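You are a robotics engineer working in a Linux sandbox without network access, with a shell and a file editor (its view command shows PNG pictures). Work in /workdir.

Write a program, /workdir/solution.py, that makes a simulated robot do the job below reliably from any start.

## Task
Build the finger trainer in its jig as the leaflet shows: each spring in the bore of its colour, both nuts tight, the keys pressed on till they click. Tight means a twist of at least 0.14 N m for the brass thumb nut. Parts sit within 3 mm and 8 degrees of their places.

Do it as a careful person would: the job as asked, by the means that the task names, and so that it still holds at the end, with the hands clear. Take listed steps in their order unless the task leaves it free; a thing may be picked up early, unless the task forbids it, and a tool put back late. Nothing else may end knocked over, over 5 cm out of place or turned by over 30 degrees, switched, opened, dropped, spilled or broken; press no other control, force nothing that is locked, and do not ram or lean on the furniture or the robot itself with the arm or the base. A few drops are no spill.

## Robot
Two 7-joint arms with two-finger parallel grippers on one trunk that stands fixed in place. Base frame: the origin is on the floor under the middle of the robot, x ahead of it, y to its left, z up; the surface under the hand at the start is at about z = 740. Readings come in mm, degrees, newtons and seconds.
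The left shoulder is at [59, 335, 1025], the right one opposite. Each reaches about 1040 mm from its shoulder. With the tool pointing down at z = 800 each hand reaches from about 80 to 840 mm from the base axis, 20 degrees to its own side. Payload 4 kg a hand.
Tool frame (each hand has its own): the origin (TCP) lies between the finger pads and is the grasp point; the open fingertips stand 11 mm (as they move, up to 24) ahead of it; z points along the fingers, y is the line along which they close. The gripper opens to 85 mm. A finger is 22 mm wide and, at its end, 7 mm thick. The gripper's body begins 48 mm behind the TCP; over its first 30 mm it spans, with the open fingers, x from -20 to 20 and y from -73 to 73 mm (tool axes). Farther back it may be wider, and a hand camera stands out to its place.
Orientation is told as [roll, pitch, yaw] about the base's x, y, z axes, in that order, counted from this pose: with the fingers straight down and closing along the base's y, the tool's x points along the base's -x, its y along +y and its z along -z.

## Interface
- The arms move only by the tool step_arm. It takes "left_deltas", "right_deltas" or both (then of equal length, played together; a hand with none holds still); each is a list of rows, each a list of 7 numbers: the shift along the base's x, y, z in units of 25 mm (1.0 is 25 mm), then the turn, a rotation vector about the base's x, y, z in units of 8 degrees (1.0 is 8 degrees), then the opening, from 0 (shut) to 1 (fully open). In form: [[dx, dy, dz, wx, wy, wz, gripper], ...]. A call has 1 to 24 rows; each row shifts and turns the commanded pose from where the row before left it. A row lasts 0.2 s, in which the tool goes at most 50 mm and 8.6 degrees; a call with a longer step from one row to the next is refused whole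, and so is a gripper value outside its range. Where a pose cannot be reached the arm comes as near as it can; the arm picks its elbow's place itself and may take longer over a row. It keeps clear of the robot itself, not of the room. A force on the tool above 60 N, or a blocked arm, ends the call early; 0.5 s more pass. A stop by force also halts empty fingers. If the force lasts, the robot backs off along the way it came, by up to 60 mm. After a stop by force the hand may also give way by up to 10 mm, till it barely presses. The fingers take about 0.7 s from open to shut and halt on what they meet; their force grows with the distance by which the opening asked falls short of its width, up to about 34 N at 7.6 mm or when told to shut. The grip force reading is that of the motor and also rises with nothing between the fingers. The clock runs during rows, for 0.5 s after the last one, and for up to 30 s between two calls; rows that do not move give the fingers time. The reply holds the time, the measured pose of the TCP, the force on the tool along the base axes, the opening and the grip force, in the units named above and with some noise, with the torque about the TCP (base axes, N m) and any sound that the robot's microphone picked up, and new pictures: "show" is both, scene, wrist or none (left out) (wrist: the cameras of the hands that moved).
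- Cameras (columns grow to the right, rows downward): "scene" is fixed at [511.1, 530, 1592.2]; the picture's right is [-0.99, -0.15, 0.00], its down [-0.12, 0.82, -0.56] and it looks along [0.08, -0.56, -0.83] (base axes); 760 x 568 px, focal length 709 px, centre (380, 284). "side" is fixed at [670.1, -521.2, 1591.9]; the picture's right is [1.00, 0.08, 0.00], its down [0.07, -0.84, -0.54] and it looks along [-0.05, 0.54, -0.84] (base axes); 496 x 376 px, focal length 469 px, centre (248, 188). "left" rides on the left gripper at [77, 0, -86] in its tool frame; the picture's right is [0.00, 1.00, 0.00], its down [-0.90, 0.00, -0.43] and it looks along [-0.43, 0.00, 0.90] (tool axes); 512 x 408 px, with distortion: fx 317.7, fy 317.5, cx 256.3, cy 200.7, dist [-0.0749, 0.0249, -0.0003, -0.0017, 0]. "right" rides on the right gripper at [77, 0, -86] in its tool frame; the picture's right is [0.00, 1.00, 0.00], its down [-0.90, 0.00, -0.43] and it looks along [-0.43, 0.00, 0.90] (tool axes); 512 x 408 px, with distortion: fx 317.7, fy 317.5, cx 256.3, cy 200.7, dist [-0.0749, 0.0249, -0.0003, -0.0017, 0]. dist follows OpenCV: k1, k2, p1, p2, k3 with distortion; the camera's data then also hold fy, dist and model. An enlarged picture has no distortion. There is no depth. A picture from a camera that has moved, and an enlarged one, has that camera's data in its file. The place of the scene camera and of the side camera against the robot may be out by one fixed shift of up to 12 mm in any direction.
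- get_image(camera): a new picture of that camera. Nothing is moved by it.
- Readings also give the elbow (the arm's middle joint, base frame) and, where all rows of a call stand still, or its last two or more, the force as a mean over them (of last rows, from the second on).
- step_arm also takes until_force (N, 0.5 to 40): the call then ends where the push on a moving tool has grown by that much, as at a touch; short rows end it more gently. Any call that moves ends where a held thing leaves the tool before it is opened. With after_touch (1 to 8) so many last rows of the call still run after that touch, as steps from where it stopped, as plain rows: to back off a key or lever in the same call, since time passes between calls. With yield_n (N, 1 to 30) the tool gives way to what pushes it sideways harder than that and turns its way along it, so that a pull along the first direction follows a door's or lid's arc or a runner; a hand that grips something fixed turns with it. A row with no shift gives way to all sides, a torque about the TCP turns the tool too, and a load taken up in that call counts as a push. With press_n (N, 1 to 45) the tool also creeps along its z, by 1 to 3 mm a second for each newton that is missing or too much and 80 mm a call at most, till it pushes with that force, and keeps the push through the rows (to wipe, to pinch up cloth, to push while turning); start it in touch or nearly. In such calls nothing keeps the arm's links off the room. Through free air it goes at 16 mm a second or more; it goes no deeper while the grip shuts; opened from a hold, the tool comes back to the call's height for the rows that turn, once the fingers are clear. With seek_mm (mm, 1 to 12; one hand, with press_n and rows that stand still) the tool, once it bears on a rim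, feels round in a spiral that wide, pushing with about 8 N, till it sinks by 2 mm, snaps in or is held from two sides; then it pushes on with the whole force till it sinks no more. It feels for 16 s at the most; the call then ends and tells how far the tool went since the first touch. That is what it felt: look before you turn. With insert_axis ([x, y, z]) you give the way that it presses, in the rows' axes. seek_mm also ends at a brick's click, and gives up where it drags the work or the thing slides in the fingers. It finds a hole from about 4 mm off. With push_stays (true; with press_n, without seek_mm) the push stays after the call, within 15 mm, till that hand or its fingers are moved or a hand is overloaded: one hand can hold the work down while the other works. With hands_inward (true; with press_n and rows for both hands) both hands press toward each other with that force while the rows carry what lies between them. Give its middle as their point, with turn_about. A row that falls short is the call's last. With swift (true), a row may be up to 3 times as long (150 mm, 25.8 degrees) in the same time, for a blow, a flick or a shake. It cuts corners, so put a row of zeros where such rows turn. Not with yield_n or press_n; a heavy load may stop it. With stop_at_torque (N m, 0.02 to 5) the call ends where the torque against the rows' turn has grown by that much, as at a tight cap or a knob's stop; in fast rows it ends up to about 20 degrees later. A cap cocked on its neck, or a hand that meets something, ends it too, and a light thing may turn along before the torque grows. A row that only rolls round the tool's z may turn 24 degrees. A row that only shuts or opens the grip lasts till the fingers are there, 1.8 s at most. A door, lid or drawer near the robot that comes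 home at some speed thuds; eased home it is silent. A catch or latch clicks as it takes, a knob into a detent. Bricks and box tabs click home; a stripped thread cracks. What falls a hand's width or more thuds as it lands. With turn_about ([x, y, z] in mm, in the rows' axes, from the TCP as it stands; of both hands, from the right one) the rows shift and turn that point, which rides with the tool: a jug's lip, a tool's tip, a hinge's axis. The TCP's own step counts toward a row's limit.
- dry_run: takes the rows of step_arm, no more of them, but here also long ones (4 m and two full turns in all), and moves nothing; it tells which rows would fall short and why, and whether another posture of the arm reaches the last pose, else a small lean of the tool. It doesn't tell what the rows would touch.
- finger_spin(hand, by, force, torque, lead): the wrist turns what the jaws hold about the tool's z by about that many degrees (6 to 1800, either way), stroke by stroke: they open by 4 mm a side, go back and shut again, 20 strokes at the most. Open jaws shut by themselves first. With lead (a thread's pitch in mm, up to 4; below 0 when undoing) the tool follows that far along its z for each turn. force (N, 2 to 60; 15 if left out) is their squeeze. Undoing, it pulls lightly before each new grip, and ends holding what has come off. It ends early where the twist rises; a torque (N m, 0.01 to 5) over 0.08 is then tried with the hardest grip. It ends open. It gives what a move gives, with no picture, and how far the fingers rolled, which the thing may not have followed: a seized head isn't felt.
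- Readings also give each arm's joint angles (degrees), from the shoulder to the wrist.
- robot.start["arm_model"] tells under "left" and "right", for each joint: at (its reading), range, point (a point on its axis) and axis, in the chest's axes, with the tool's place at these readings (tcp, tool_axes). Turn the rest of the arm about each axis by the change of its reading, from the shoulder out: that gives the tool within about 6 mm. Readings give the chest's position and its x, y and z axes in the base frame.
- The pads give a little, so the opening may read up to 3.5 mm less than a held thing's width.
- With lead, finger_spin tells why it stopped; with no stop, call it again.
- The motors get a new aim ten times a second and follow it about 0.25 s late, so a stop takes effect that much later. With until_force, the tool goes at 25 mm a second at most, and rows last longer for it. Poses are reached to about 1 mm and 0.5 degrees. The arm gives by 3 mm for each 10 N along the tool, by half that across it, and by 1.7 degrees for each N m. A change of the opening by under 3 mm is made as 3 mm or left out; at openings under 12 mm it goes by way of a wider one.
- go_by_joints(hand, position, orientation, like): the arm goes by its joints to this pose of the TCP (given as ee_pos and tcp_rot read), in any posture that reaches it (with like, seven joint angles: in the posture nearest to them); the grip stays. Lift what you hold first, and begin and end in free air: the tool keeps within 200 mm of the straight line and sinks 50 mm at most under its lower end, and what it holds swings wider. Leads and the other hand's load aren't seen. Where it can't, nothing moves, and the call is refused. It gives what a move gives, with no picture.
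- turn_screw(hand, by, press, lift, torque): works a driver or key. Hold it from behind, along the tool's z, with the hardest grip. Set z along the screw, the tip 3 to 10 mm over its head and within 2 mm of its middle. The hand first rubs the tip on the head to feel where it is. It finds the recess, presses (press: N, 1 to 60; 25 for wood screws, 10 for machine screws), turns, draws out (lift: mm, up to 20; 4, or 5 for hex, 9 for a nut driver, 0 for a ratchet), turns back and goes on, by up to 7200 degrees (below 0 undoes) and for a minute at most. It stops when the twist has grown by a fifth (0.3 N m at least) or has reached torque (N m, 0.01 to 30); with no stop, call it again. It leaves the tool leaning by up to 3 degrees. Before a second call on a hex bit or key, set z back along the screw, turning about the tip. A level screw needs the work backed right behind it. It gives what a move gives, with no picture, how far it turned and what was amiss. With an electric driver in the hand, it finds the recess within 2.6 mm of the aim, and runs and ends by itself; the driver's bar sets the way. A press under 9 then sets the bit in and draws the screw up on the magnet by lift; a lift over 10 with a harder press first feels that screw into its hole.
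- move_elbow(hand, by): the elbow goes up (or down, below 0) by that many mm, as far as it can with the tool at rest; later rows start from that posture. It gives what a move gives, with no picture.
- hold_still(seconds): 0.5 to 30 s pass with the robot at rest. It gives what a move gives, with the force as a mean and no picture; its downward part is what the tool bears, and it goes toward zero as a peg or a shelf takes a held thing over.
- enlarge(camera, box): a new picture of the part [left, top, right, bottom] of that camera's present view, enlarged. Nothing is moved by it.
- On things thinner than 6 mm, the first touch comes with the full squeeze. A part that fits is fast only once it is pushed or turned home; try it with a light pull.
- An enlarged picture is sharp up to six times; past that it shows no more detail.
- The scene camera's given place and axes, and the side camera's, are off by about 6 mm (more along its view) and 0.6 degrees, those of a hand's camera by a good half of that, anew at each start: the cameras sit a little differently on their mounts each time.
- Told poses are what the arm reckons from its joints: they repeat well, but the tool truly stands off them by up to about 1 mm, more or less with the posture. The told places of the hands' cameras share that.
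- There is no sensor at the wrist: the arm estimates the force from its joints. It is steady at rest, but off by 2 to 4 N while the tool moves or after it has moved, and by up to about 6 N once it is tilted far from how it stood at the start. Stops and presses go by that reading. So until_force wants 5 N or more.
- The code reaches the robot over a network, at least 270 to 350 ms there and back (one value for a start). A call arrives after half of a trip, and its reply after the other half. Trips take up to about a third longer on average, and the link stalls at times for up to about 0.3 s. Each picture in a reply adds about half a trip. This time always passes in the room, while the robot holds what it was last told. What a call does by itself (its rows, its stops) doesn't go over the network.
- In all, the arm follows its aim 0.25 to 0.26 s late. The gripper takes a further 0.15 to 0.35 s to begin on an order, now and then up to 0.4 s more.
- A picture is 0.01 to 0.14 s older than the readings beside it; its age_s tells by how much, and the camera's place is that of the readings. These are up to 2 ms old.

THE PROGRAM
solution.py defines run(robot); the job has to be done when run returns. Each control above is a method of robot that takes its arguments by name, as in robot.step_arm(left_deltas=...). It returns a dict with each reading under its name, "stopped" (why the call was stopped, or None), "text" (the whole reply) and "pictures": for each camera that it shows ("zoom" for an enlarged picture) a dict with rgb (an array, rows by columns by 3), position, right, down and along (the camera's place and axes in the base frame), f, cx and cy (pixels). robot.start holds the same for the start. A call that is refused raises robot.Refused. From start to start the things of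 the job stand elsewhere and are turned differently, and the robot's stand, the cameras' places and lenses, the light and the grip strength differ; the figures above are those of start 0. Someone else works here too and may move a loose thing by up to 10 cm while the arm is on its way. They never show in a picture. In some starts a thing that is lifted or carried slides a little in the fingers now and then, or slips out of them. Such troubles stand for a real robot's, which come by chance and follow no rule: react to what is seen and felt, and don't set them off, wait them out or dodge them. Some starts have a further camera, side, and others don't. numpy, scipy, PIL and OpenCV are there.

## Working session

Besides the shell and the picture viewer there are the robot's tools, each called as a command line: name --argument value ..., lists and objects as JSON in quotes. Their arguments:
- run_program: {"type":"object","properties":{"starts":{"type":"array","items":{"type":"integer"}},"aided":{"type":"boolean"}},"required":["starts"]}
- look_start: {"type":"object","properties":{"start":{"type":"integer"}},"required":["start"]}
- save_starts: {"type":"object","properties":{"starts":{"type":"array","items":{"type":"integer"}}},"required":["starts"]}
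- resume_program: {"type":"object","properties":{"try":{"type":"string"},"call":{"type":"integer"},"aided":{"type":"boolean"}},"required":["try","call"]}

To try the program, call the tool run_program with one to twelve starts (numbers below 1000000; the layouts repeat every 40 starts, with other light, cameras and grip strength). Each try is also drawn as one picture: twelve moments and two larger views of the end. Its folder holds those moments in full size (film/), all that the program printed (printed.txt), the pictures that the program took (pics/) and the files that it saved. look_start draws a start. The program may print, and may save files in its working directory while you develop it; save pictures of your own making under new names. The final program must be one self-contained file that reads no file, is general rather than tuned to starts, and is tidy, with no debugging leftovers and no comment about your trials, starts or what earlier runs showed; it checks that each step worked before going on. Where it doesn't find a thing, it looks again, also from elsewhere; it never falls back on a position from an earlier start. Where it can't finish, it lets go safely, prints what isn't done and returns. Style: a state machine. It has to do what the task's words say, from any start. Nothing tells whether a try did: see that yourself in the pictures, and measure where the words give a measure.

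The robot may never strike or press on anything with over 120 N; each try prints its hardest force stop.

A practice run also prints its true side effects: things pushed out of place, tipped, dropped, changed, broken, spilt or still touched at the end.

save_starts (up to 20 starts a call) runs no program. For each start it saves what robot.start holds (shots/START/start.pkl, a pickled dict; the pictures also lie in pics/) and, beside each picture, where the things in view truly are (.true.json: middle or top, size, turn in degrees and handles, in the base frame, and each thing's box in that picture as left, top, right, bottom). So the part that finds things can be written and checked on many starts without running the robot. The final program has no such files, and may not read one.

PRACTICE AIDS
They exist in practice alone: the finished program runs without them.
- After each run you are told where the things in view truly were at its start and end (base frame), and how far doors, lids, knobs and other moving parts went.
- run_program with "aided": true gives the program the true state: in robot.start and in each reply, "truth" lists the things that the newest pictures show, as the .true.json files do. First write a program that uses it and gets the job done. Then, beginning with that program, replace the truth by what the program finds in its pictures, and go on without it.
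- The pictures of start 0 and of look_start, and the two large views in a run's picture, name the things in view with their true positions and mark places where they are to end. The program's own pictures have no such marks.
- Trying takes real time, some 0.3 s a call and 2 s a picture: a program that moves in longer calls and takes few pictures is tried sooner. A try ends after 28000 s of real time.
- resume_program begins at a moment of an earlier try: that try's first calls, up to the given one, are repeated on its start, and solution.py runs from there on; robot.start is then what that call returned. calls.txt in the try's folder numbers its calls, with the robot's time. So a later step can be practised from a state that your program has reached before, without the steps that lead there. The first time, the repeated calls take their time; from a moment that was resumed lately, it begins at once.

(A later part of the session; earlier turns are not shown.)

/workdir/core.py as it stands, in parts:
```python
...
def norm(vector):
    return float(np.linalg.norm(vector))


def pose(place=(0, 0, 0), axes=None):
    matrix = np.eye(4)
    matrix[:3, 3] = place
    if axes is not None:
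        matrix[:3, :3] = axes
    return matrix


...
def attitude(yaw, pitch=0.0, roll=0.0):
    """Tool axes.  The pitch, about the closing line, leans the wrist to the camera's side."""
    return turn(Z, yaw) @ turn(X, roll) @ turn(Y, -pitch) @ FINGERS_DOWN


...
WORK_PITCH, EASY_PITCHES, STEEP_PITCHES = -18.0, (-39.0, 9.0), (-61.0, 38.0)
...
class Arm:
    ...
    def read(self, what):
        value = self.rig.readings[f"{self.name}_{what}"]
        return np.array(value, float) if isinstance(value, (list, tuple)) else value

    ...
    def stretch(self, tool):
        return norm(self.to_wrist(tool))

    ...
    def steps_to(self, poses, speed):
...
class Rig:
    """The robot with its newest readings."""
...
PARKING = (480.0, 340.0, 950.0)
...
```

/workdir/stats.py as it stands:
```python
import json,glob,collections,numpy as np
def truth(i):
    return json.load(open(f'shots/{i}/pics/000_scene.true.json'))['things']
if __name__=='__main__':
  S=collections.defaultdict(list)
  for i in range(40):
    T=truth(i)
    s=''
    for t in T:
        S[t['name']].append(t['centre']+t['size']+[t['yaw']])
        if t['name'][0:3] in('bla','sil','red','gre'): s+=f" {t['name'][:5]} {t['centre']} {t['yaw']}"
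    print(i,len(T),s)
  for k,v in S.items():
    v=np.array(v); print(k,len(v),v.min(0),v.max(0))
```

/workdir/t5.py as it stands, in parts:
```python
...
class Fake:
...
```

```bash
cd /workdir && cat src/e_parts.py
```

```text
# ----------------------------------------------------------------------------
# The kinds of part, and the leaflet's steps
# ----------------------------------------------------------------------------

@dataclass(frozen=True, eq=False)
class Kind:
    """How a thing is known in a picture."""
    name: str
    colour: str
    size: tuple                 # half length, half width, height
    areas: tuple                # least and most mm² of its colour
    outline: Callable
    marks: dict                 # points on it that show a colour
    raised: float = 0.0         # how far its tray or its rest holds it over the table
    body: Body | None = None

    @property
    def long(self):
        return self.size[0] > self.size[1]

    @property
    def middle(self):
        return Z * self.size[2] / 2

    def box(self, where):
        return corners(where, *self.size)

    def resting(self, place, yaw, tilt):
        """The pose in which it rests at that tilt, with its middle over a place on the table."""
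        axes = turn(Z, yaw) @ turn(self.body.hinge, tilt)
        return pose(place + Z * self.body.rests[tilt], axes) @ pose(-self.middle)

    def screen(self, where):
        """The box that the part fills, with a little margin, as it hides things from a camera."""
        far = np.add(self.size, 1.0)
        return where, (-far[0], -far[1], -1.0), far


@dataclass(frozen=True, eq=False)
class Pinch:
    """One way of setting the fingers on a part."""
    angles: tuple       # the tool's attitude against the part
    x: float            # where along the part
    cost: float


@dataclass(frozen=True, eq=False)
class Clasp:
    """One way of setting the fingers on a part that has fallen."""
    across: np.ndarray      # the part's axis along which they close
    width: float            # as the jaws read it
    bearing: np.ndarray     # twelve points midway between where the pads may bear
    cost: float = 0.0
    floor: float = -np.inf  # under this height the part is wider, so the pads stay over it


@dataclass(frozen=True, eq=False)
class Grip:
    """How a part is held."""
    waist: float        # the height that comes between the pads
    lowest: float       # the height of the pads' lowest corner
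    width: float        # as the jaws read it
    squeeze: float      # the opening asked for
    opening: float      # on the way to it
    alike: tuple        # turns about its upright that leave it the same
    pinches: tuple
    clasps: tuple
    play: tuple = (1, 0.5, 1, 0.5, 3, 0)    # how far it may shift and turn in the fingers, in its own axes


@dataclass(frozen=True, eq=False)
class Seat:
    """Where a part goes; heights are those of its foot over the frame's foot."""
    entry: float            # where it first meets what it goes on
    height: float           # where it comes to rest when it is put on
    base: Callable          # the outline of what it goes on
    base_height: float      # of that outline's origin
    base_size: tuple
    standoffs: tuple        # from where both may show: away from the camera, toward the robot
    fitted: Callable        # its own outline once it is on


@dataclass(frozen=True, eq=False)
class Step:
    text: str
    kind: Kind
    grip: Grip
    seat: Seat
    x: float = 0.0
    tighten: bool = False


JIG = Kind("jig", "orange", JIG_BLOCK, (2000, 8000), jig_outline,
           {"orange": np.r_[spots((-84, 84), (0,), JIG_DEPTH), spots((75.5, 77), (-11, 11), JIG_DEPTH)]}, JIG_FLOOR)
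FRAME = Kind("frame", "red", (78, 12, STUD_TOP), (15, 800), frame_outline,
             {colour: spots((x - 4, x, x + 4), (-10.3, 10.3), FRAME_HEIGHT) for colour, x in BORES.items()},
             0.0, FRAME_BODY)
SPRINGS = {colour: Kind(f"{colour} spring", colour, (6.5, 6.5, 40), (25, 800), spring_outline,
                        {colour: ring(5.6, 39.5)}, TRAY_HEIGHT, SPRING_BODIES[colour])
           for colour in BORES}
PLUNGER = Kind("plunger", "white", (7.5, 7.5, 42), (25, 600), plunger_outline,
               {"white": np.r_[ring(1.5, 42), ring(6, 16)]}, TRAY_HEIGHT - 12, PLUNGER_BODY)
PLATE = Kind("plate", "white", (78, 12, PLATE_THICKNESS), (1200, 5000), plate_outline,
             {"white": spots((-48, -22, 0, 22, 48), (-8, 8), PLATE_THICKNESS)}, 12.0, PLATE_BODY)
NUT = Kind("nut", "brass", (9, 9, 24), (100, 750), nut_outline, {"brass": ring(6, 24)}, 0.0, NUT_BODY)
KEY = Kind("key", "teal", (9.5, 9.5, 14), (150, 700), key_outline, {"teal": ring(5, 14)}, 0.0, KEY_BODY)

ROUND = tuple(range(0, 360, 15))
LEANING = tuple(Pinch((0, pitch, 0), 0, abs(pitch - WORK_PITCH) / 4) for pitch in (-18, -24, -12, -30, -6, 0, -38))
BY_POST = tuple(Pinch((side + yaw, pitch, 0), -STUD_X, abs(yaw) / 5 - pitch / 4)
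                for yaw, pitch, side in product((0, 15, -15), (-22, -30, -38), (90, -90)))
BY_EDGES = tuple(Pinch((0, pitch, side * roll), x, roll / 2 - pitch / 5 + abs(x) / 6) for roll, pitch, side, x
                 in product((0, 5, 9, 12, 15, 18, 21), (-18, -28), (1, -1), (0, 25, -25)))
STRETCH = np.linspace(-5.5, 5.5, 12)
FRAME_CLASPS = (*(Clasp(X, 16.0, spots((x,), (0,), 46 + STRETCH), 0, 36.5) for x in (STUD_X, -STUD_X)),
                Clasp(Z, FRAME_HEIGHT, ring(7, FRAME_HEIGHT / 2)))
SPRING_CLASPS = (*(Clasp(Y, 12.7, spots((0,), (0,), z + STRETCH)) for z in (28, 12)), Clasp(Z, 39.7, ring(5.5, 20), 6))
PLUNGER_CLASPS = (Clasp(Y, 7.6, spots((0,), (0,), 32 + STRETCH), 0, 18.5),
                  Clasp(Y, 14.7, ring(2.5, 0) @ turn(X, 90) + 14 * Z, 5), Clasp(Z, 41.7, ring(2.5, 21), 6))
PLATE_CLASPS = tuple(Clasp(Y, 24.5, spots(x + STRETCH, (0,), 4), abs(x) / 8) for x in (0, 25, -25, 45, -45, 62, -62))
NUT_CLASPS = (Clasp(Y, 18.2, spots((0,), (0,), 18 + STRETCH)), Clasp(Z, 24.2, ring(5, 12), 3))
KEY_CLASPS = (Clasp(Y, 18.8, spots((0,), (0,), 7 + STRETCH)), Clasp(Z, 14.0, ring(6, 7), 3))
FRAME_GRIP = Grip(46, 35.6, 16.0, 0, 30, (0,), BY_POST, FRAME_CLASPS, (0.5, 1, 1, 3, 3, 3))
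SPRING_GRIP = Grip(33, 26.8, 12.7, 9, 28, ROUND, LEANING, SPRING_CLASPS)
PLUNGER_GRIP = Grip(34, 25.5, 7.6, 0, 24, ROUND, LEANING, PLUNGER_CLASPS)
PLATE_GRIP = Grip(3, -4.0, 24.5, 0, 37, (0, 180), BY_EDGES, PLATE_CLASPS, (1, 0.5, 1, 0, 3, 1.5))
NUT_GRIP = Grip(17, 8.5, 18.2, 0, 32, ROUND, LEANING, NUT_CLASPS)
KEY_GRIP = Grip(7, 1.6, 18.8, 0, 32, ROUND, LEANING, KEY_CLASPS)

SPRING_HEIGHT, PLUNGER_HEIGHT, NUT_HEIGHT, KEY_HEIGHT = 8.0, 36.0, POST_TOP + PLATE_THICKNESS, 70.5
CLOSE_BY = ((8, 0), (18, 0), (12, 12), (12, -12))
FRAME_SEAT = Seat(JIG_DEPTH, 0, jig_outline, 0, JIG_BLOCK, ((40, 0), (60, 0), (50, 15)), frame_top_outline)
SPRING_SEAT = Seat(FRAME_HEIGHT, SPRING_HEIGHT, bore_outline, 0, (9, 12, FRAME_HEIGHT), CLOSE_BY, spring_top_outline)
PLUNGER_SEAT = Seat(48, PLUNGER_HEIGHT, spring_top_outline, SPRING_HEIGHT, (7, 7, 40), CLOSE_BY, plunger_outline)
PLATE_SEAT = Seat(78, POST_TOP, filled_frame_outline, 0, (78, 12, STUD_TOP),
                  ((50, 50), (50, -25), (50, -40), (50, 75), (50, -60)), plate_edge_outline)
NUT_SEAT = Seat(STUD_TOP, 64.3, stud_outline, 0, (6, 6, STUD_TOP), CLOSE_BY, nut_top_outline)
KEY_SEAT = Seat(78, 75.5, plunger_top_outline, PLUNGER_HEIGHT, (6, 6, 42), CLOSE_BY, key_outline)

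STEPS = (
    Step("put the frame in the jig", FRAME, FRAME_GRIP, FRAME_SEAT),
    *(Step(f"put in the {colour} spring", SPRINGS[colour], SPRING_GRIP, SPRING_SEAT, BORES[colour])
      for colour in reversed(BORES)),
    *(Step(f"put a plunger on the {colour} spring", PLUNGER, PLUNGER_GRIP, PLUNGER_SEAT, BORES[colour])
      for colour in reversed(BORES)),
    Step("put on the guide plate", PLATE, PLATE_GRIP, PLATE_SEAT),
    Step("put on the nut at the square end", NUT, NUT_GRIP, NUT_SEAT, -STUD_X),
    Step("put on the nut at the round end", NUT, NUT_GRIP, NUT_SEAT, STUD_X),
    Step("tighten the nut at the square end", NUT, NUT_GRIP, NUT_SEAT, -STUD_X, tighten=True),
    Step("tighten the nut at the round end", NUT, NUT_GRIP, NUT_SEAT, STUD_X, tighten=True),
    *(Step(f"press on the key over the {colour} spring", KEY, KEY_GRIP, KEY_SEAT, x) for colour, x in BORES.items()),
)


# ----------------------------------------------------------------------------
# Finding things
# ----------------------------------------------------------------------------

TOLD_TABLE_HEIGHT = 740.0
WITHIN_REACH = (330.0, -560.0), (1000.0, 560.0)


@dataclass(eq=False)
class Lead:
    """A patch of colour that may be a part."""
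    kind: Kind
    where: np.ndarray
    likely: bool


def grown(mask, pixels):
    kernel = cv2.getStructuringElement(cv2.MORPH_ELLIPSE, (2 * pixels + 1,) * 2)
    return cv2.dilate(mask.astype(np.uint8), kernel) > 0


def patches(mask, thinnest):
    """The mask's patches, with small gaps closed and thin lines left out."""
    solid = grown(~grown(~grown(mask, 2), 2 + thinnest), thinnest)
    count, labels, stats, _ = cv2.connectedComponentsWithStats(solid.astype(np.uint8))
    return [labels == label for label in range(1, count) if 15 < stats[label, cv2.CC_STAT_AREA] < 30000]


def broad(mask, pixels):
    """The parts of a mask into which a disc of that radius fits, with a little margin."""
    cores = cv2.distanceTransform(mask.astype(np.uint8), cv2.DIST_L2, 5) > pixels
    return cv2.distanceTransform((~cores).astype(np.uint8), cv2.DIST_L2, 5) < pixels + 3


def frame_by_labels(view, red_label):
    """The pose at which the frame's row of labels fits round a red patch, or None."""
    around = pose_grid(red_label @ pose(-BORES["red"] * X), red_label, (0, 14, 2), (1, 14, 2), (5, 180, 5))
    shown = []
    for colour, points in FRAME.marks.items():
        tint = cv2.GaussianBlur(grown(view.mask(colour), 1).astype(np.float32), (0, 0), 1.5, borderType=0)
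        shown.append(view.sample(tint, view.project(apply_each(around, points))).mean(1))
    merit = np.sort(shown, 0)[:-1].mean(0)
    return around[merit.argmax()] if merit.max() > 0.2 else None


def marks_shown(view, kind, where):
    return float(np.mean([view.share(colour, apply(where, points)) for colour, points in kind.marks.items()]))


def locate(view, outline, guess, reach, turn_reach=0.0, rise=0.3):
    """Finds an upright thing within reach of a guess; gives its pose and how well it fits."""
    step = max(0.4, reach / 12)
    ranges = [(0, reach, step), (1, reach, step)] + [(5, turn_reach, 0.75 * step)] * (turn_reach > 0)
    found = best_match(view, outline, guess, pose_grid(guess, guess, *ranges), 0.85 * step)
    return fit_outline([(view, outline)], found, [2, 2, rise, 0, 0, min(turn_reach, 2)])


def identify(view, kind, guesses, reach):
    """The pose of the part near one of the guesses; None if its shape or its colours aren't there."""
    best, best_merit = None, 0.0
    for guess in guesses:
        where, quality = locate(view, kind.outline, guess, reach, kind.long * reach / 2, 3.0 if kind is JIG else 0.3)
        if kind.long:
            slid = best_match(view, kind.outline, where, pose_grid(where, where, (0, 30, 0.5)), 0.5)
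            where, quality = fit_outline([(view, kind.outline)], slid, [2, 2, 3.0 if kind is JIG else 0.3, 0, 0, 2])
        shown = marks_shown(view, kind, where)
        if quality > 0.6 and shown > 0.3 and quality + shown > best_merit:
            best, best_merit = where, quality + shown
    return best


def colour_miss(views, body):
    """A measure, for many poses at once, of about how many mm a body's skin lies off its colours."""
    distances = {}
    for view, colour in product(views, body.skin):
        gap = max(1, int(view.focal[0] / 300))
        distances[view, colour] = cv2.distanceTransform(
            grown(~grown(view.mask(colour), gap), gap).astype(np.uint8), cv2.DIST_L2, 3)

    def miss(poses, fill=0.2 * body.coiled):
        total, count, spread = 30.0, 1.0, 0.0
        for (view, colour), distance in distances.items():
            points = apply_each(poses, body.skin[colour][:, 0])
            ways = np.einsum("cij,nj->cni", poses[:, :3, :3], body.skin[colour][:, 1])
            shown = (ways * unit(view.eye - points)).sum(-1) >= 0.2 * (ways * ways).sum(-1)
            pixels, scale = view.project(points), view.scale_at(points.mean((0, 1)))
            off = view.sample(distance, pixels) / scale
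            total, count = total + (shown * 8 * np.log1p(off / 8)).sum(1), count + shown.sum(1)
            spread += np.sqrt(pixels.var(1).sum(1)) * np.linalg.norm(points.mean(1) - view.eye, axis=1) / view.focal[0]
        return total / count - fill * (spread / len(distances) - 15)

    return miss


def refit(views, kind, guess, spread):
    """Fits the outline of a part that may lie anyhow; the spread is in the base's axes."""
    reaches = (4.0, 3.0) * kind.long + (2.0, 1.5, 1.0, 0.7, 0.5, 0.4)
    return fit_outline([(view, kind.body.outline) for view in views], guess, spread,
                       pose(apply(guess, kind.middle)), reaches)


def other_end_up(kind, where):
    return where @ pose(Z * kind.size[2], turn(X, 180))


def spun_level(kind, where):
    """The same pose, with a round part turned about its own axis till its y is level."""
    if kind.long:
        return where
    if kind.body.coiled and tilt_of(where) > 90:
        where = other_end_up(kind, where)
    return pose(place_of(where), turn(Z, heading(where[:3, 2])) @ turn(Y, tilt_of(where)))


def rough_poses(kind, lead, miss):
    """A few unlike poses near a lead at which the part's skin fills its colours."""
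    middle = np.concatenate(list(kind.body.skin.values()))[:, 0].mean(0)
    if kind.long:
        turns = [lead[:3, :3] @ turn(X, roll) for roll in ((0, 60, -60, 100, -100) if kind is FRAME else (0, 30, -30))]
    else:
        turns = [np.eye(3), turn(X, 180)] + [turn(Z, yaw) @ turn(X, tilt) for yaw in range(0, 360, 30)
                                             for tilt in (50, 90, 130)]
    poses = np.array([pose(place_of(lead) + Z * height, axes) @ pose(-middle) for axes in turns for height in (5, 45)])
    sizes = np.r_[1, 1, 1, 3, [np.degrees(1 / max(kind.size))] * 2]
    for step in np.repeat([6, 4, 2.5, 1.5, 0.8], 5):
        moves = [pose(middle) @ small_pose(step * sizes * way) @ pose(-middle)
                 for way in np.r_[[STILL], np.eye(6), -np.eye(6)]]
        tries = poses[:, None] @ np.array(moves)
        costs = miss(tries.reshape(-1, 4, 4)).reshape(len(poses), -1)
        poses = tries[np.arange(len(poses)), costs.argmin(1)]
    unlike = []
    for where in poses[np.argsort(costs.min(1))]:
        if all(angle_between(where[:3, 2], other[:3, 2]) > 20 or norm(apply(where, middle) - apply(other, middle)) > 5
               for other in unlike):
            unlike.append(where)
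    return [spun_level(kind, where) for where in unlike[:8]]


def fits_near(views, kind, rough, table_height):
    """Two fits from a rough pose, with their qualities: a free one, and a likelier one that rests on the level."""
    where, quality = refit(views, kind, rough, [2, 2, 2, 6, 6, 6])
    where = spun_level(kind, where)
    yaw = heading(where[:3, :3] @ kind.body.hinge) - heading(kind.body.hinge)
    tilt = min(kind.body.rests,
               key=lambda tilt: angle_between(turn(Z, yaw) @ turn(kind.body.hinge, tilt) @ Z, where[:3, 2]))
    ground, rise = apply(where, kind.middle) - Z * kind.body.rests[tilt], 2.0
    if ground[2] < table_height + 3:
        ground[2], rise = table_height, 0.3
    at_rest, quality_at_rest = refit(views, kind, kind.resting(ground, yaw, tilt), [2, 2, rise, 0, 0, 6])
    return [(where, quality), (at_rest, quality_at_rest + 0.08)]


def by_its_bore(views, kind, where):
    """A standing key's ends look alike but for the dark bore in its foot; this tells which is up."""
    if kind is not KEY or abs(where[2, 2]) < 0.9:
        return where
    upright = where if where[2, 2] > 0 else other_end_up(kind, where)
    middle, round_it = (sum(view.sample(view.smooth, view.project(apply(upright, ring(radius, kind.size[2])))).mean()
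                            for view in views) for radius in (2.5, 6.5))
    return other_end_up(kind, upright) if middle < 0.8 * round_it else upright


def any_pose(views, kind, lead, table_height):
    """Poses near a lead that fit views of a part from several sides, the best first."""
    miss, fits = colour_miss(views, kind.body), []
    starts = rough_poses(kind, lead, miss)
    if not kind.long:
        starts.append(best_match(views[0], kind.outline, lead, pose_grid(lead, lead, (0, 14, 0.7), (1, 14, 0.7)), 0.6))
    for _ in range(3):
        for start in starts:
            fits += [(quality - miss(where[None])[0] / 5, quality - miss(where[None], 0)[0] / 5, where)
                     for where, quality in fits_near(views, kind, start, table_height)]
        fits.sort(key=lambda fit: -fit[0])
        if fits[0][1] > 0.75:
            break
        starts = [fits[0][2] @ pose((X if kind.long else Z) * slide) for slide in (-2.5, 0, 2.5)]
    return [by_its_bore(views, kind, where) for _, merit, where in fits if merit > (0.25 if kind.body.coiled else 0.4)]


def rise_seen(view, outline, guess):
    """How far over a pose a thing stands, by a view from the side; None if it doesn't show."""
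    found = best_match(view, outline, guess, pose_grid(guess, guess, (0, 1.6, 0.4), (2, 8, 0.4)))
    where, quality = fit_outline([(view, outline)], found, [1, 0.1, 3, 0, 0, 0])
    return where[2, 3] - guess[2, 3] if quality > 0.5 else None


def hold_seen(view, step, waist, hold):
    """How a part sits in the fingers, in which it may have slid; None if it doesn't show."""
    outline, guess = step.kind.outline, view.tool @ hold
    pivot = guess @ pose(waist)
    where, quality = fit_outline([(view, outline)], guess, step.grip.play, pivot, (2.5, 1.8, 1.2, 0.8, 0.5, 0.4))
    if quality < 0.7 or norm(apply(where, waist) - place_of(pivot)) > 1.2:
        slides = pose_grid(guess, pose(place_of(pivot), view.tool[:3, :3]), (0, 7, 0.7), (2, 9, 1.5), (4, 21, 1.5))
        slid, fit = fit_outline([(view, outline)], best_match(view, outline, guess, slides, 0.5),
                                np.multiply(step.grip.play, 2), pivot, (1.8, 1.2, 0.8, 0.5, 0.4))
        if fit > quality - 0.03:
            where, quality = slid, fit
    return inverse(view.tool) @ where if quality > 0.5 else None


class Table:
    """What has been seen on the table."""

    def __init__(self):
        self.height = TOLD_TABLE_HEIGHT
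        self.jig = self.work = None
        self.leads, self.false_leads = [], []
        self.built = []         # the parts that are on, each as its kind and its pose
        self.upset = set()      # the kinds of which a part may have fallen

    def set_jig(self, where):
        self.jig = self.work = where
        self.height = where[2, 3] - JIG_FLOOR
        self.leads = []

    def solids(self):
        """Boxes round the jig and what has been built in it."""
        boxes = [(self.jig, *JIG_BASE), (self.jig, *JIG_BLOCK)]
        for kind, where in self.built:
            if kind is FRAME:
                boxes += [(where, *kind.size[:2], FRAME_HEIGHT),
                          *((where @ pose(x * X), 8, 8, STUD_TOP) for x in (STUD_X, -STUD_X))]
            else:
                boxes.append((where, *kind.size))
        return boxes

    def is_built(self, kind, where):
        return any(part is kind and norm(apply(where, kind.middle) - apply(other, kind.middle)) < 8
                   for part, other in self.built)

    def ground(self, view, kind):
        """Two masks: where a loose part of this kind is not looked for, and on what it is likely to be."""
        ground = view.mask("wood") | view.mask("mat")
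        if self.jig is None:
            return np.zeros_like(ground), ground
        trainer = view.covered_by(corners(self.jig, *TRAINER), 1.5)
        jig = view.covered_by(corners(self.jig, *JIG_BASE, -JIG_FLOOR), 3)
        if kind not in self.upset:
            return trainer, ground & ~jig
        ground |= jig | trainer
        alike = broad(~ground, 24 * view.focal[0] / (view.eye[2] - self.height)) & (kind.colour == "white")
        for part, where in self.built:
            if part is kind or (kind is NUT and part.colour == "white"):
                alike |= view.covered_by(part.box(where), 1.5)
        return alike, ground

    def note(self, view, wanted):
        """Replaces the leads in a whole picture by those that it shows now."""
        clear = np.zeros(view.rgb.shape[:2], bool)
        clear[:view.free_rows] = True
        inner = (~grown(~np.pad(clear, 1), 12))[1:-1, 1:-1].astype(np.float32)
        self.leads = [lead for lead in self.leads
                      if view.sample(inner, view.project(place_of(lead.where)[None]))[0] < 0.5]
        wood = view.mask("wood")
        for kind in wanted:
            left_out, ground = self.ground(view, kind)
            for patch in patches(view.mask(kind.colour) & clear & ~left_out, 1 + (kind.colour == "white")):
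                around = grown(patch, 9) & ~grown(patch, 4) & clear & ~left_out
                where = self.guess_pose(view, kind, patch, wood[around].sum() > 0.4 * around.sum())
                if where is not None and not any(near(lead, kind, where, 12) for lead in self.false_leads):
                    likely = kind in (JIG, FRAME) or ground[around].sum() > 0.6 * around.sum()
                    self.leads = [lead for lead in self.leads if not near(lead, kind, where, 12 + kind.size[0] / 2)]
                    self.leads.append(Lead(kind, where, likely))

    def guess_pose(self, view, kind, patch, in_tray):
        """Where a part stands that shows as this patch; None if its size is not the part's."""
        foot = self.height + kind.raised * (kind.long or in_tray)
        points = view.point_at(np.argwhere(patch)[:, ::-1], foot + kind.size[2] / 2)
        area = len(points) / view.scale_at(points.mean(0)) ** 2
        spreads, directions = np.linalg.eigh(np.cov(points[:, :2].T))
        width, length = np.sqrt(12 * np.abs(spreads))
        where = pose([*points.mean(0)[:2], foot], turn(Z, heading(directions[:, 1]) * kind.long))
        most = 1.8 if kind in self.upset else 1.0       # a fallen part may touch one of its colour
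        if (where[:2, 3] < WITHIN_REACH[0]).any() or (where[:2, 3] > WITHIN_REACH[1]).any():
            return None
        if not kind.areas[0] < area < most * kind.areas[1] or length > most * (2.6 * kind.size[0] + kind.size[2]):
            return None
        if kind is FRAME:
            return frame_by_labels(view, where)
        return None if kind.long and not 1.2 / most < width / kind.size[1] < 3.4 * most else where

    def guesses(self, view, lead):
        """The poses that a lead leaves open."""
        if lead.kind is JIG:
            return [lead.where, lead.where @ pose(axes=turn(Z, 180))]
        if lead.kind is PLATE:
            off_its_rest = view.point_at(view.project(place_of(lead.where)), self.height)
            return [lead.where, pose(off_its_rest, lead.where[:3, :3])]
        return [lead.where]

    def nearest_lead(self, kind, place, unlikely_too):
        leads = [lead for lead in self.leads if lead.kind is kind and (lead.likely or unlikely_too)]
        return min(leads, key=lambda lead: norm(place_of(lead.where) - place), default=None)

    def doubt(self, kind):
        """From now on a part of this kind may lie anyhow, also where none was found before."""
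        self.false_leads.clear()
        if kind is not JIG:
            self.upset.add(kind)

    def rule_out(self, lead):
        self.false_leads.append(lead)
        self.leads = [other for other in self.leads if not near(other, lead.kind, lead.where, 1)]

    def clear(self, kind, where):
        """Forgets the leads at the place from which a part has been taken."""
        self.leads = [lead for lead in self.leads if not near(lead, kind, where @ pose(kind.middle), 10 + kind.size[0])]


def near(lead, kind, where, distance):
    return lead.kind is kind and norm((place_of(lead.where) - place_of(where))[:2]) < distance
```

```bash
cd /workdir && cat src/f_planning.py src/z_dev.py build.sh t5.py x_chaos.py ed.py
```

```text
# ----------------------------------------------------------------------------
# Choosing a grip
# ----------------------------------------------------------------------------

HOVER, STANDOFF_HEIGHT = 32.0, 50.0
SET_DOWN_COST, ARM_CHANGE_COST, QUARTER_TURN_COST = 18.0, 6.0, 20.0
FAILED_GRIP_COSTS = (0.0, 25.0, np.inf)
WIDEST_GAP = 4.0
RESCUE_PITCHES = (-60, -55, -48, -38, -28, -18, -8, 0, 8)
PAD_SHIFTS = np.array(list(product(np.arange(-10, 11, 2.5), (0,), np.arange(-3, 15, 1.0))))


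@dataclass(eq=False)
class Plan:
    arm: Arm
    grip: Grip
    part: np.ndarray            # where the part is
    waist: np.ndarray           # its point between the pads
    hold: np.ndarray            # the part in the tool's axes
    flip: float | None = None   # its turn against the frame; None if it has to be set down and taken anew
    rest: float | None = None   # for a fallen part, the tilt at which it is to be set down
    gap: float = 0.0            # how far over the table it is then let go, if the fingers reach lower than it

    @property
    def grasp(self):
        return self.part @ inverse(self.hold)


def pinching(point, axes, lowest, width):
    """The tool's pose with a point between its pads, and their lowest corner at a height."""
    depth = (point[2] - lowest - PAD_HALF_WIDTH * abs(axes[2, 0])) / -axes[2, 2]
    return pose(point + axes[:, 2] * (depth - fingertip_reach(width)), axes)


def strain(arm, *tools):
    """A cost that grows as the arm nears the end of its reach."""
    if not all(arm.reaches(tool) for tool in tools):
        return np.inf
    return max(max(arm.stretch(tool) for tool in tools) - 710, 0) / 3


def lowest_with_shifts(tool, points):
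    """The height of the lowest of the points on a tool, for each of the pads' shifts."""
    return apply(tool, points)[:, 2].min() + PAD_SHIFTS @ tool[2, :3]


class Planner:
    """Chooses grips and free places, from whole pictures of a part and what is round it."""

    def __init__(self, table, views, step, part):
        self.table, self.step, self.part = table, step, part
        self.solids = table.solids()
        self.maps = []
        for view in views:
            taken = ~view.mask("mat") & ~view.covered_by(step.kind.box(part), 2)
            for box in self.solids:
                taken &= ~view.covered_by(corners(*box, table.height - box[0][2, 3]), 1.5)
            wood = view.mask("wood")
            self.maps.append((view, np.stack([self.gaps(view, taken | wood), self.gaps(view, taken & ~wood)], -1)))

    def gaps(self, view, taken):
        """For each pixel, how many mm it is from the nearest thing."""
        taken[view.free_rows:] = False
        free = ~grown(~grown(~taken, 2), 2)
        scale = view.scale_at(view.point_at(view.centre, self.table.height))
        return cv2.distanceTransform(free.astype(np.uint8), cv2.DIST_L2, 3) / scale

    def room(self, points, unseen):
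        """How far points are from loose things; one picture that shows the table behind a point clears it."""
        room = np.full(len(points), -1.0)
        over_trays = points[:, 2] > self.table.height + TRAY_HEIGHT + 1.5
        for view, gaps in self.maps:
            pixels = view.project(points)
            shown = ((pixels > 0) & (pixels < (CAMERA_SIZE[0], view.free_rows))).all(1)
            low, high = view.sample(gaps, pixels).T
            room = np.maximum(room, np.where(shown, np.where(over_trays, high, low), -1))
        return np.where(room < 0, unseen, room)

    def clearance(self, points):
        return np.min([box_distance(points, *box) for box in self.solids], 0)

    def crowding(self, tool, opening):
        """A cost for a hand that comes near other things; endless if it meets the table or the trainer."""
        points = apply(tool, hand_points(opening))
        heights, clearance = points[:, 2] - self.table.height, self.clearance(points)
        if heights.min() < 0.3 or clearance.min() < 1.5:
            return np.inf
        nearness = np.clip(1 - np.minimum(self.room(points, np.inf), clearance) / 4, 0, 1)
        return float((nearness * np.clip(1 - heights / 75, 0, 1) ** 2).sum())

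    def cheapest(self, options, arm_at_work, failed, wariness):
        """Of plans with their first costs, the best one, or None; failed lists grasps that came to nothing."""
        best, least = None, np.inf
        for cost, plan in sorted(options, key=lambda option: option[0]):
            if cost >= least:
                break
            arm, grasp = plan.arm, plan.grasp
            cost += (ARM_CHANGE_COST * (arm is not arm_at_work) + strain(arm, grasp, shifted(grasp, Z * HOVER))
                     + abs(wrap(attitude_angles(grasp[:3, :3])[0] - 90 * arm.side)) / 60
                     + FAILED_GRIP_COSTS[min(sum(abs(step_between(grasp, other)).max() < 20 for other in failed), 2)])
            if cost < least:
                cost += wariness * self.crowding(grasp, plan.grip.opening)
            if cost < least:
                best, least = plan, cost
        return best

    # A part that stands upright

    def way_in(self, arm, hold, angles):
        """The cost of putting the part on as it is held, and its turn against the frame."""
        step, options = self.step, [(SET_DOWN_COST, None)]
        for flip in (0, 180) if 180 in step.grip.alike else (0,):
            entry = self.table.work @ pose([step.x, 0, step.seat.entry], turn(Z, flip)) @ inverse(hold)
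            if angles[1] > -35:
                options.append((strain(arm, shifted(entry, Z * 15)), flip))
        return min(options, key=lambda option: option[0])

    def best_grip(self, arms, arm_at_work, failed):
        """The best plan for taking an upright part, or None."""
        grip, options = self.step.grip, []
        for arm, pinch in product(arms, grip.pinches):
            angles, waist = pinch.angles, np.array([pinch.x, 0, grip.waist])
            table_needs = 1 + (grip.opening / 2 + PAD_THICKNESS) * abs(np.sin(np.radians(angles[2])))
            lowest = max(grip.lowest, self.table.height + table_needs - self.part[2, 3])
            if lowest <= grip.lowest + 6:
                hold = inverse(pinching(waist, attitude(*angles), lowest, grip.width))
                way_cost, flip = self.way_in(arm, hold, angles)
                options += [(way_cost + pinch.cost, Plan(arm, grip, self.part @ pose(axes=turn(Z, spin)), waist, hold, flip))
                            for spin in grip.alike]
        return self.cheapest(options, arm_at_work, failed, 1)

    # A part that has fallen

    def yaws_at_rest(self, arm, tilt):
        """A part is laid down with its top to the arm's side: from there the arm can stand it up."""
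        if tilt % 180 == 0:
            return heading(self.table.work[:3, 0]) + np.arange(0, 360, 90 if self.step.kind.long else 45)
        return [90 * arm.side - heading(turn(self.step.kind.body.hinge, tilt) @ Z)]

    def alike_poses(self):
        """The poses that a fallen part can be said to have; a spring's ends are alike."""
        kind, poses = self.step.kind, [self.part]
        if kind.body.coiled:
            poses.append(other_end_up(kind, self.part))
        spins = ROUND if not kind.long and abs(self.part[2, 2]) > 0.9 else (0,)
        return [where @ pose(axes=turn(Z, spin)) for where in poses for spin in spins]

    def rescues(self, arm, part, clasp, axes):
        """Plans, with their costs, for taking a fallen part with the tool in these axes."""
        kind, tip = self.step.kind, Z * fingertip_reach(clasp.width)
        waist = clasp.bearing.mean(0)
        tool = pose(apply(part, waist), axes) @ pose(-tip)
        on_part, hand = inverse(part) @ tool, hand_points(clasp.width)
        on_pads = apply(inverse(on_part), clasp.bearing) - tip - PAD_SHIFTS[:, None]
        borne = ((abs(on_pads[..., 0]) < PAD_HALF_WIDTH - 1) & (on_pads[..., 2] < -1.5)).sum(1)
        pads = spots((-PAD_HALF_WIDTH, PAD_HALF_WIDTH), (0,), (0, -PAD_LENGTH)) + tip
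        possible = ((borne >= 4) & (lowest_with_shifts(on_part, pads) > clasp.floor)
                    & (lowest_with_shifts(tool, hand) > self.table.height + 1))
        for tilt in kind.body.rests:
            downs = [kind.resting(np.zeros(3), yaw, tilt) @ on_part for yaw in self.yaws_at_rest(arm, tilt)]
            if not any(arm.can_lean(down) for down in downs):
                continue
            cost = (QUARTER_TURN_COST * abs(tilt) / 90 + clasp.cost
                    + sum(abs(attitude_angles(end[:3, :3])[1] + 10) for end in (tool, downs[0])) / 15)
            gaps = np.maximum(1 - lowest_with_shifts(downs[0], hand), 0)
            for slack, slack_cost in ((14, 0), (5, 4)):
                grip = replace(self.step.grip, width=clasp.width, opening=clasp.width + slack,
                               squeeze=self.step.grip.squeeze and clasp.width - 3.7)
                for k in np.flatnonzero(possible & (gaps <= WIDEST_GAP * (kind.size[2] < 30))):
                    yield (cost + slack_cost + 12 - borne[k] + gaps[k] + norm(PAD_SHIFTS[k] - 8 * Z) / 8,
                           Plan(arm, grip, part, waist, inverse(on_part @ pose(PAD_SHIFTS[k])), None, tilt, gaps[k]))

    def best_rescue(self, arms, arm_at_work, failed):
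        """The best plan for standing a fallen part up, or else for laying it where that can be done; or None."""
        options = []
        for arm, part, clasp, way, pitch in product(arms, self.alike_poses(), self.step.grip.clasps, (1, -1),
                                                    RESCUE_PITCHES):
            line = way * part[:3, :3] @ clasp.across
            tool = pose(apply(part, clasp.bearing.mean(0)),
                        attitude(heading(line) - 90, pitch, 90 - angle_between(line, Z)))
            if arm.reaches(tool @ pose(-Z * 25)):
                options += self.rescues(arm, part, clasp, tool[:3, :3])
        return self.cheapest(options, arm_at_work, failed, 4)

    def free_place(self, plan):
        """Where the part can be set down as it is held, in easy reach; None if nowhere."""
        arm, kind, tilt = plan.arm, self.step.kind, plan.rest or 0
        axis = spots(np.linspace(-1, 1, 9) * kind.size[0], (0,), (0, kind.size[2] / 2, kind.size[2]))
        best, least = None, np.inf
        for x, y, yaw in product(range(460, 680, 30), range(-330, 331, 30), self.yaws_at_rest(arm, tilt)):
            where = kind.resting(np.array([x, y, self.table.height + plan.gap]), yaw, tilt)
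            footprint = apply(where, axis) * [1, 1, 0] + Z * self.table.height
            room = np.minimum(self.room(footprint, 0), self.clearance(footprint)).min()
            if room < 20 or footprint[:, 0].min() < 400:
                continue
            tools = [where @ inverse(plan.hold)]
            if tilt != 0:
                tools += [pinching(apply(where, clasp.bearing.mean(0)), attitude(90 * arm.side, STEEP_PITCHES[0] + 1),
                                   self.table.height + 2, clasp.width) for clasp in self.step.grip.clasps[:1 + kind.long]]
            askew = kind.long and round(yaw - heading(self.table.work[:3, 0])) not in self.step.grip.alike
            cost = max(50 - room, 0) + 10 * askew + strain(arm, *tools) + norm(step_between(arm.aim, tools[0])) / 40
            if cost < least:
                cost += 4 * sum(self.crowding(tool, plan.grip.opening) for tool in tools)
            if cost < least:
                best, least = where, cost
        return best


# ---- development harness
import pickle, time, io, base64, traceback, sys
np.set_printoptions(precision=2, suppress=True, linewidth=200)
KNOWN=('time','_ee_pos','_tcp_rot','_contact_force','_ft_torque','_grip_width','_grip_force','_joint angles','_elbow','chest','allow a turn','mean force','stopped')
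LOG=[]
def say(*a): LOG.append(' '.join(map(str,a)))
class Spy:
    def __init__(s,robot):
        s.r=robot; s.start=robot.start; s.Refused=robot.Refused; s.log=[]; s.last=robot.start; s.tag=''; s.n=0; s.truth=robot.start.get('truth'); s.extra={'fits':[],'states':{}}; s.notes=[]
    def __getattr__(s,name):
        f=getattr(s.r,name)
        def call(**kw):
            try: r=f(**kw)
            except Exception as e: say('  REFUSED',name,e); s.n+=1; raise
            s.n+=1
            if r.get('truth'): s.truth=r['truth']
            if 'time' in r and name not in('enlarge','get_image'):
                s.last=r
                h=kw.get('hand') or ('left' if 'left_deltas' in kw else 'right')
                extra=[l for l in r['text'].split('\n') if not any(k in l.split(':')[0] for k in KNOWN)]
                o={k:v for k,v in kw.items() if 'deltas' not in k and k not in('hand','insert_axis','show')}
                rows=kw.get(h+'_deltas'); d=''
                if rows: d=f"{len(rows)}x {(np.sum(rows,0)[:3]*25).round(1)}"
                say(f"  #{s.n} {r['time']:.1f} {h[0]} {name if name!='step_arm' else ''} {d} {o or ''} -> {r[h+'_ee_pos']} {r[h+'_tcp_rot']} F{r[h+'_contact_force']} w{r[h+'_grip_width']}",(r['stopped'] or '').split('; the commanded')[0],' | '.join(extra))
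            for c,p in (r.get('pictures') or {}).items():
                if name=='step_arm': continue
                p['index']=len(s.log); q=dict(p); q['cam']=kw.get('camera',c); q['tag']=s.tag; q['call']=s.n; q['truth']=r.get('truth')
                q['rgb']=cv2.imencode('.jpg',p['rgb'],[cv2.IMWRITE_JPEG_QUALITY,97,cv2.IMWRITE_JPEG_SAMPLING_FACTOR,cv2.IMWRITE_JPEG_SAMPLING_FACTOR_444])[1]
                s.log.append(q)
            return r
        return call
    def save(s):
        pickle.dump(s.log,open('log.pkl','wb')); pickle.dump(s.extra,open('extra.pkl','wb')); open('trace.txt','w').write('\n'.join(LOG)+'\n')
def desc(T): return f"{T[:3,3]} yaw {heading(T[:3,0]):.1f} lean {np.degrees(T[:2,2]).round(1)}"
def six(T): return np.r_[T[:3,3],turn_vector(T[:3,:3])]
def named():
    G=globals(); N={k:v for k,v in G.items() if isinstance(v,(Kind,Grip,Seat,Pinch))}
    N.update({'spring'+k:v for k,v in SPRINGS.items()}); N.update({f'step{i}':v for i,v in enumerate(STEPS)}); N.update({'state'+v.name:v for v in State})
    N.update({'class'+k:v for k,v in G.items() if isinstance(v,type) and v.__module__==Job.__module__})
    return N
def freeze(job,state):
    N={id(v):k for k,v in named().items()}; b=io.BytesIO()
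    class P(pickle.Pickler):
        def persistent_id(s,o):
            if isinstance(o,Spy): return 'spy'
            if isinstance(o,dict) and ('text' in o and 'pictures' in o): return 'start'
            if isinstance(o,np.ndarray) and o.size>3000: return 'none'
            return N.get(id(o))
    P(b).dump((job,state)); return b.getvalue()
def thaw(blob,spy):
    N=dict(named(),spy=spy,start=spy.start,none=None)
    class U(pickle.Unpickler):
        def persistent_load(s,k): return N[k]
    return U(io.BytesIO(blob)).load()
def instrument(spy):
    G=globals(); init=View.__init__; fit=fit_outline; view=Arm.view
    def arm_view(arm,picture):
        v=view(arm,picture); v.index=picture.get('index')
        if v.index is not None: spy.log[v.index].update(mount=arm.mount,told=arm.told_mount,opening=v.opening,mat=arm.mat)
        return v
    Arm.view=arm_view
    def fit2(sightings,guess,*a,**k):
        T,q=fit(sightings,guess,*a,**k); o=sightings[0][1].__name__
        for v,_ in sightings: spy.extra['fits'].append((getattr(v,'index',None),o,T,q))
        say(f"    fit{len(spy.extra['fits'])-1} pic{getattr(sightings[0][0],'index',None)} {o} {desc(T)} q{q:.2f}")
        return T,q
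    G['fit_outline']=fit2
    ap=any_pose
    def ap2(views,kind,*a):
        G['fit_outline']=fit; r=ap(views,kind,*a); G['fit_outline']=fit2
        for v in views[1:2]: spy.extra['fits'].append((v.index,'body:'+kind.name,r[0] if r else a[0],float(bool(r))))
        say(f"    fit{len(spy.extra['fits'])-1} pic{views[1].index} any_pose lead",a[0][:3,3],[(apply(T,kind.middle).round(1).tolist(),round(tilt_of(T))) for T in r[:3]]); return r
    G['any_pose']=ap2
    rf=refit
    def rf2(views,kind,*a):
        n=len(spy.extra['fits']); r=rf(views,kind,*a); F=spy.extra['fits']; F[n:]=[(i,'body:'+kind.name,T,q) for i,o,T,q in F[n:]]; return r
    G['refit']=rf2
    ms=marks_shown
    def ms2(*a):
        r=ms(*a); LOG[-1]+=f" marks {r:.2f}"; return r
    G['marks_shown']=ms2
    hs=hold_seen
    def hs2(view,kind,waist,hold):
        r=hs(view,kind,waist,hold) 
        if r is not None: say('    hold change',(apply(r,waist)-apply(hold,waist)),turn_vector(r[:3,:3]@hold[:3,:3].T))
        return r
    G['hold_seen']=hs2
    def wrapstate(state):
        f=getattr(Job,state.value)
        def g(job):
            if state in(State.NEXT_STEP,State.FIND,State.SEARCH,State.TIGHTEN,State.AIM,State.INSERT,State.LOST,State.PICK,State.CHECK,State.MEASURE,State.PUSH,State.SET_DOWN): spy.extra['states'].setdefault(spy.n,freeze(job,state))
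            spy.tag=state.value+' '+(job.wanted.name if job.to_do else '')
            say(f"{state.name} [{job.step.text if job.to_do else ''}] call {spy.n} t={spy.last['time']:.0f}")
            t0=time.process_time(); r=f(job)
            if state in(State.FIND,State.SURVEY) and r is State.PICK: say('    plan',desc(job.plan.part),'tilt %.0f'%tilt_of(job.plan.part),'rest',job.plan.rest,'w',job.plan.grip.width,job.plan.grip.opening,'crowd %.1f'%job.planner.crowding(job.plan.grasp,job.plan.grip.opening),job.plan.arm.name,attitude_angles(job.plan.grasp[:3,:3]),'flip',job.plan.flip,'stretch %.0f'%job.plan.arm.stretch(job.plan.grasp),'cpu %.1f'%(time.process_time()-t0))
            if state in(State.INSERT,State.PRESS): say('    held at',(inverse(job.target)@job.arm.tool@job.plan.hold)[:3,3])
            usual={'FIND':'PICK SEARCH SURVEY','SURVEY':'PICK','SET_DOWN':'FIND','PICK':'AIM','AIM':'INSERT','INSERT':'RELEASE PRESS','CHECK':'NEXT_STEP MEASURE','MEASURE':'NEXT_STEP','TIGHTEN':'MEASURE'}.get(state.name)
            if usual and r.name not in usual and job.to_do and spy.n>20: spy.notes.append(f"{len(STEPS)-len(job.to_do)}:{state.name}>{r.name}@{spy.n}" if r is not State.SET_DOWN or state is not State.PICK else f"{len(STEPS)-len(job.to_do)}:({tilt_of(job.plan.part):.0f}>{job.plan.rest})")
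            if spy.truth and job.to_do and state in(State.PICK,State.AIM,State.INSERT,State.CHECK,State.LOST,State.TIGHTEN,State.MEASURE,State.SURVEY):
                say('    TRUTH',[(t['centre'],t['yaw'],t['tilt']) for t in spy.truth if job.step.kind.name in t['name']])
            return r
        setattr(Job,state.value,g)
    for st in State:
        if st is not State.DONE: wrapstate(st)
def run(robot):
    spy=Spy(robot); instrument(spy); t0=time.time()
    try:
        if globals().get('BLOB'):
            job,state=thaw(base64.b64decode(BLOB),spy); spy.n=BLOBN
        else: job,state=Job(spy),State.PREPARE
        if 'tweak' in globals(): state=tweak(job,state) or state
        job.run(state)
    except BaseException:
        say(traceback.format_exc()); raise
    finally:
        spy.save(); print(' '.join(spy.notes),f"| sim {spy.last['time']:.0f}s real {time.time()-t0:.0f}s calls {spy.n}")
#!/bin/bash
# build.sh [extra files]: development build
cat src/[a-y]_*.py src/z_dev.py "$@" > solution.py
cat src/[a-y]_*.py src/z_dev.py > core.py
python3 -c "import solution"
from core import *
import stats,pickle,time,collections,sys
class Fake:
    def __init__(s,i): s.start=pickle.load(open(f'shots/{i}/start.pkl','rb'))
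def fakeview(arm,place,things):
    tool=arm.over([place[0],place[1]+25*arm.side,740+OVERVIEW_HEIGHT]); cam=tool@CAMERA_MOUNT
    p=dict(arm.lens); p.update(position=cam[:3,3],right=cam[:3,0],down=cam[:3,1],along=cam[:3,2],rgb=np.full((408,512,3),(120,150,180),np.uint8))
    v=View(p,CAMERA_MOUNT,30); im=p['rgb'].copy()
    for pts in things:
        if norm(pts.mean(0)[:2]-np.array(place[:2]))<260: im[v.covered_by(pts)]=(30,150,150)
    p['rgb']=im; v=View(p,CAMERA_MOUNT,30); v.mat=np.log(np.array([124,154,184.])); return v
def shape(t):
    T=pose([*t['centre'][:2],t['foot_top_z'][0]],turn(Z,t['yaw'])); a,b,h=t['size']
    return corners(T,a/2,b/2,h) if a>50 else apply(T,np.r_[ring(a/2,0),ring(a/2,h)])
if __name__=='__main__':
  C=collections.Counter(); t0=time.time()
  for i in range(40):
    rig=Rig(Fake(i)); T=stats.truth(i); tb=Table(); tb.set_jig(pose([700,0,750],turn(Z,-90))); arm=rig.left; s=''
    left=list(T)
    for st in STEPS:
        if st.tighten: continue
        c=[t for t in left if st.kind.name in t['name']]
        if not c: continue
        t=min(c,key=lambda t:norm(np.array(t['centre'][:2])-[700,0])); P=pose([*t['centre'][:2],t['foot_top_z'][0]],turn(Z,t['yaw']*st.kind.long))
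        if P[1,3]*arm.side<-20: arm=rig.left if P[1,3]>0 else rig.right
        v=fakeview(arm,place_of(P),[shape(x) for x in left]+[corners(tb.jig,*JIG_BASE,-10)]); left.remove(t)
        pl=Planner(tb,[v],st,P); plan=pl.best_grip(rig.arms,arm,[])
        if plan is None: s+=f" NONE:{st.kind.name}{t['centre'][:2]}"; continue
        arm=plan.arm; a=attitude_angles(plan.grasp[:3,:3]).round(); cr=pl.crowding(plan.grasp,plan.grip.opening)
        C[st.kind.name[-6:],arm.name[0],a[1]]+=1
        if plan.flip is None or cr>3 or st.kind is PLATE or arm.stretch(plan.grasp)>718: s+=f" {st.kind.name[-6:]}{t['centre'][:2]} {arm.name[0]}{a} {'STAGE' if plan.flip is None else ''} x{plan.waist[0]:.0f} c{cr:.0f} s{arm.stretch(plan.grasp):.0f};"
    print(i,s)
  print(sorted((k[0],k[1],int(k[2]),n) for k,n in C.items()),time.time()-t0)
def tweak(job,state):
    spy=job.rig.robot; seed=int(abs(spy.start['left_ee_pos'][0]*10+spy.start['right_ee_pos'][1]*10)); rng=np.random.default_rng(seed+SALT)
    play=Arm.play; seen=set(); luck=rng.random((20,3))
    def play2(arm,steps,loaded=False,**o):
        k=len(STEPS)-len(job.to_do)
        if spy.tag.startswith('aim') and k in CHAOS and k not in seen and len(steps)>3 and not globals().get('BLOB'):
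            seen.add(k)
            if luck[k,0]<P:
                n=len(steps); cut=int(luck[k,1]*(min(n,5) if luck[k,2]<.6 else n)); end=min(cut+4,24,n+3)
                rows=[[*map(float,s/[25,25,25,8,8,8]),(arm.asked_opening if i<min(cut,20) else job.plan.grip.width+14)/85] for i,s in enumerate((list(steps[:cut+2])+[STILL]*4)[:end])]
                job.rig.call('step_arm',**{f'{arm.name}_deltas':rows}); arm.follow_aim(True); play(arm,[STILL]); say('CHAOS',k,cut,n); spy.notes.append(f'[drop{k}]')
                return 'the held thing left the tool'
        return play(arm,steps,loaded,**o)
    Arm.play=play2
    nx=Job.next_step
    def nx2(job):
        r=nx(job); k=len(STEPS)-len(job.to_do)
        if k>LAST: job.to_do.clear(); return State.FINISH
        return r
    Job.next_step=nx2
def sub(p,a,b):
    p='src/'+p if not p.startswith('src/') else p
    import glob; p=glob.glob(p+'*')[0]
    s=open(p).read(); assert s.count(a)==1,(p,s.count(a),a); open(p,'w').write(s.replace(a,b))
def between(p,a,b,new):
    import glob; p=glob.glob('src/'+p+'*')[0]
    s=open(p).read(); assert s.count(a)==1,(p,s.count(a),a); i=s.index(a); j=s.index(b,i+1) if b else len(s); open(p,'w').write(s[:i]+new+s[j:])
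```

save_starts --starts '[107]'

```text
shots/107: start.pkl, pics/000_scene.true.json, pics/000_right.true.json, pics/000_left.true.json, pics/000_side.true.json
```

```bash
cd /workdir && head -20 runs/025_start107/trace.txt; cat > t34.py <<'E'
from t5 import *
for i in [107]+list(range(40)):
    rig=Rig(Fake(i))
    for arm in rig.arms:
        aside = pose(np.multiply(PARKING, [1, arm.side, 1]), attitude(90 * arm.side, WORK_PITCH))
        st=np.array(arm.steps_to([aside],170))
        m=np.linalg.norm(st[:,:3],axis=1).max(), np.linalg.norm(st[:,3:],axis=1).max()
        if i==107 or m[0]>36 or m[1]>8.1: print(i,arm.name,arm.read('ee_pos'),arm.read('tcp_rot'),arm.read('joint angles'),'stretch %.0f'%arm.stretch(arm.tool),m,arm.shoulder)
E
python3 t34.py
```

```text
PREPARE [put the frame in the jig] call 0 t=0
  #1 3.7 r  15x [ -36.  -170.3  -46.7]  -> [478.9, -340.6, 951.2] [-0.1, 18.0, -90.0] F[0.0, -0.9, 1.3] w85.3  
  #2 4.7 r  1x [0. 0. 0.]  -> [479.2, -340.6, 950.8] [-0.1, 18.0, -89.9] F[-0.2, -0.9, 1.1] w85.3  
  #5 7.8 r  1x [0. 0. 0.]  -> [479.2, -340.6, 950.9] [-0.1, 18.0, -89.9] F[-0.2, -0.7, 1.1] w22.1  
    fit2 pic0 <lambda> [-0.79 -0.18  5.58] yaw -0.1 lean [-0.1 -0.2] q1.00
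  REFUSED step_arm row 1 steps farther than a row can; nothing moved
GIVE_UP [put the frame in the jig] call 7 t=8
FINISH [put the frame in the jig] call 7 t=8
  REFUSED step_arm row 1 steps farther than a row can; nothing moved
107 left [ 372.7  684.2 1012.9] [-0.1  0.   0.1] [ -52.9   24.2   -6.3   81.9    2.6   74.1 -133.6] stretch 559 (np.float64(114.44143821926615), np.float64(7.317006572885922)) [  55.7  333.3 1024.6]
107 right [ 516.  -169.7  996.7] [0.  0.  0.1] [ -7.   32.7 -44.4  80.8  23.   75.8 141.6] stretch 561 (np.float64(12.872803953787754), np.float64(6.56275408550629)) [  59.4 -335.2 1024.6]
```

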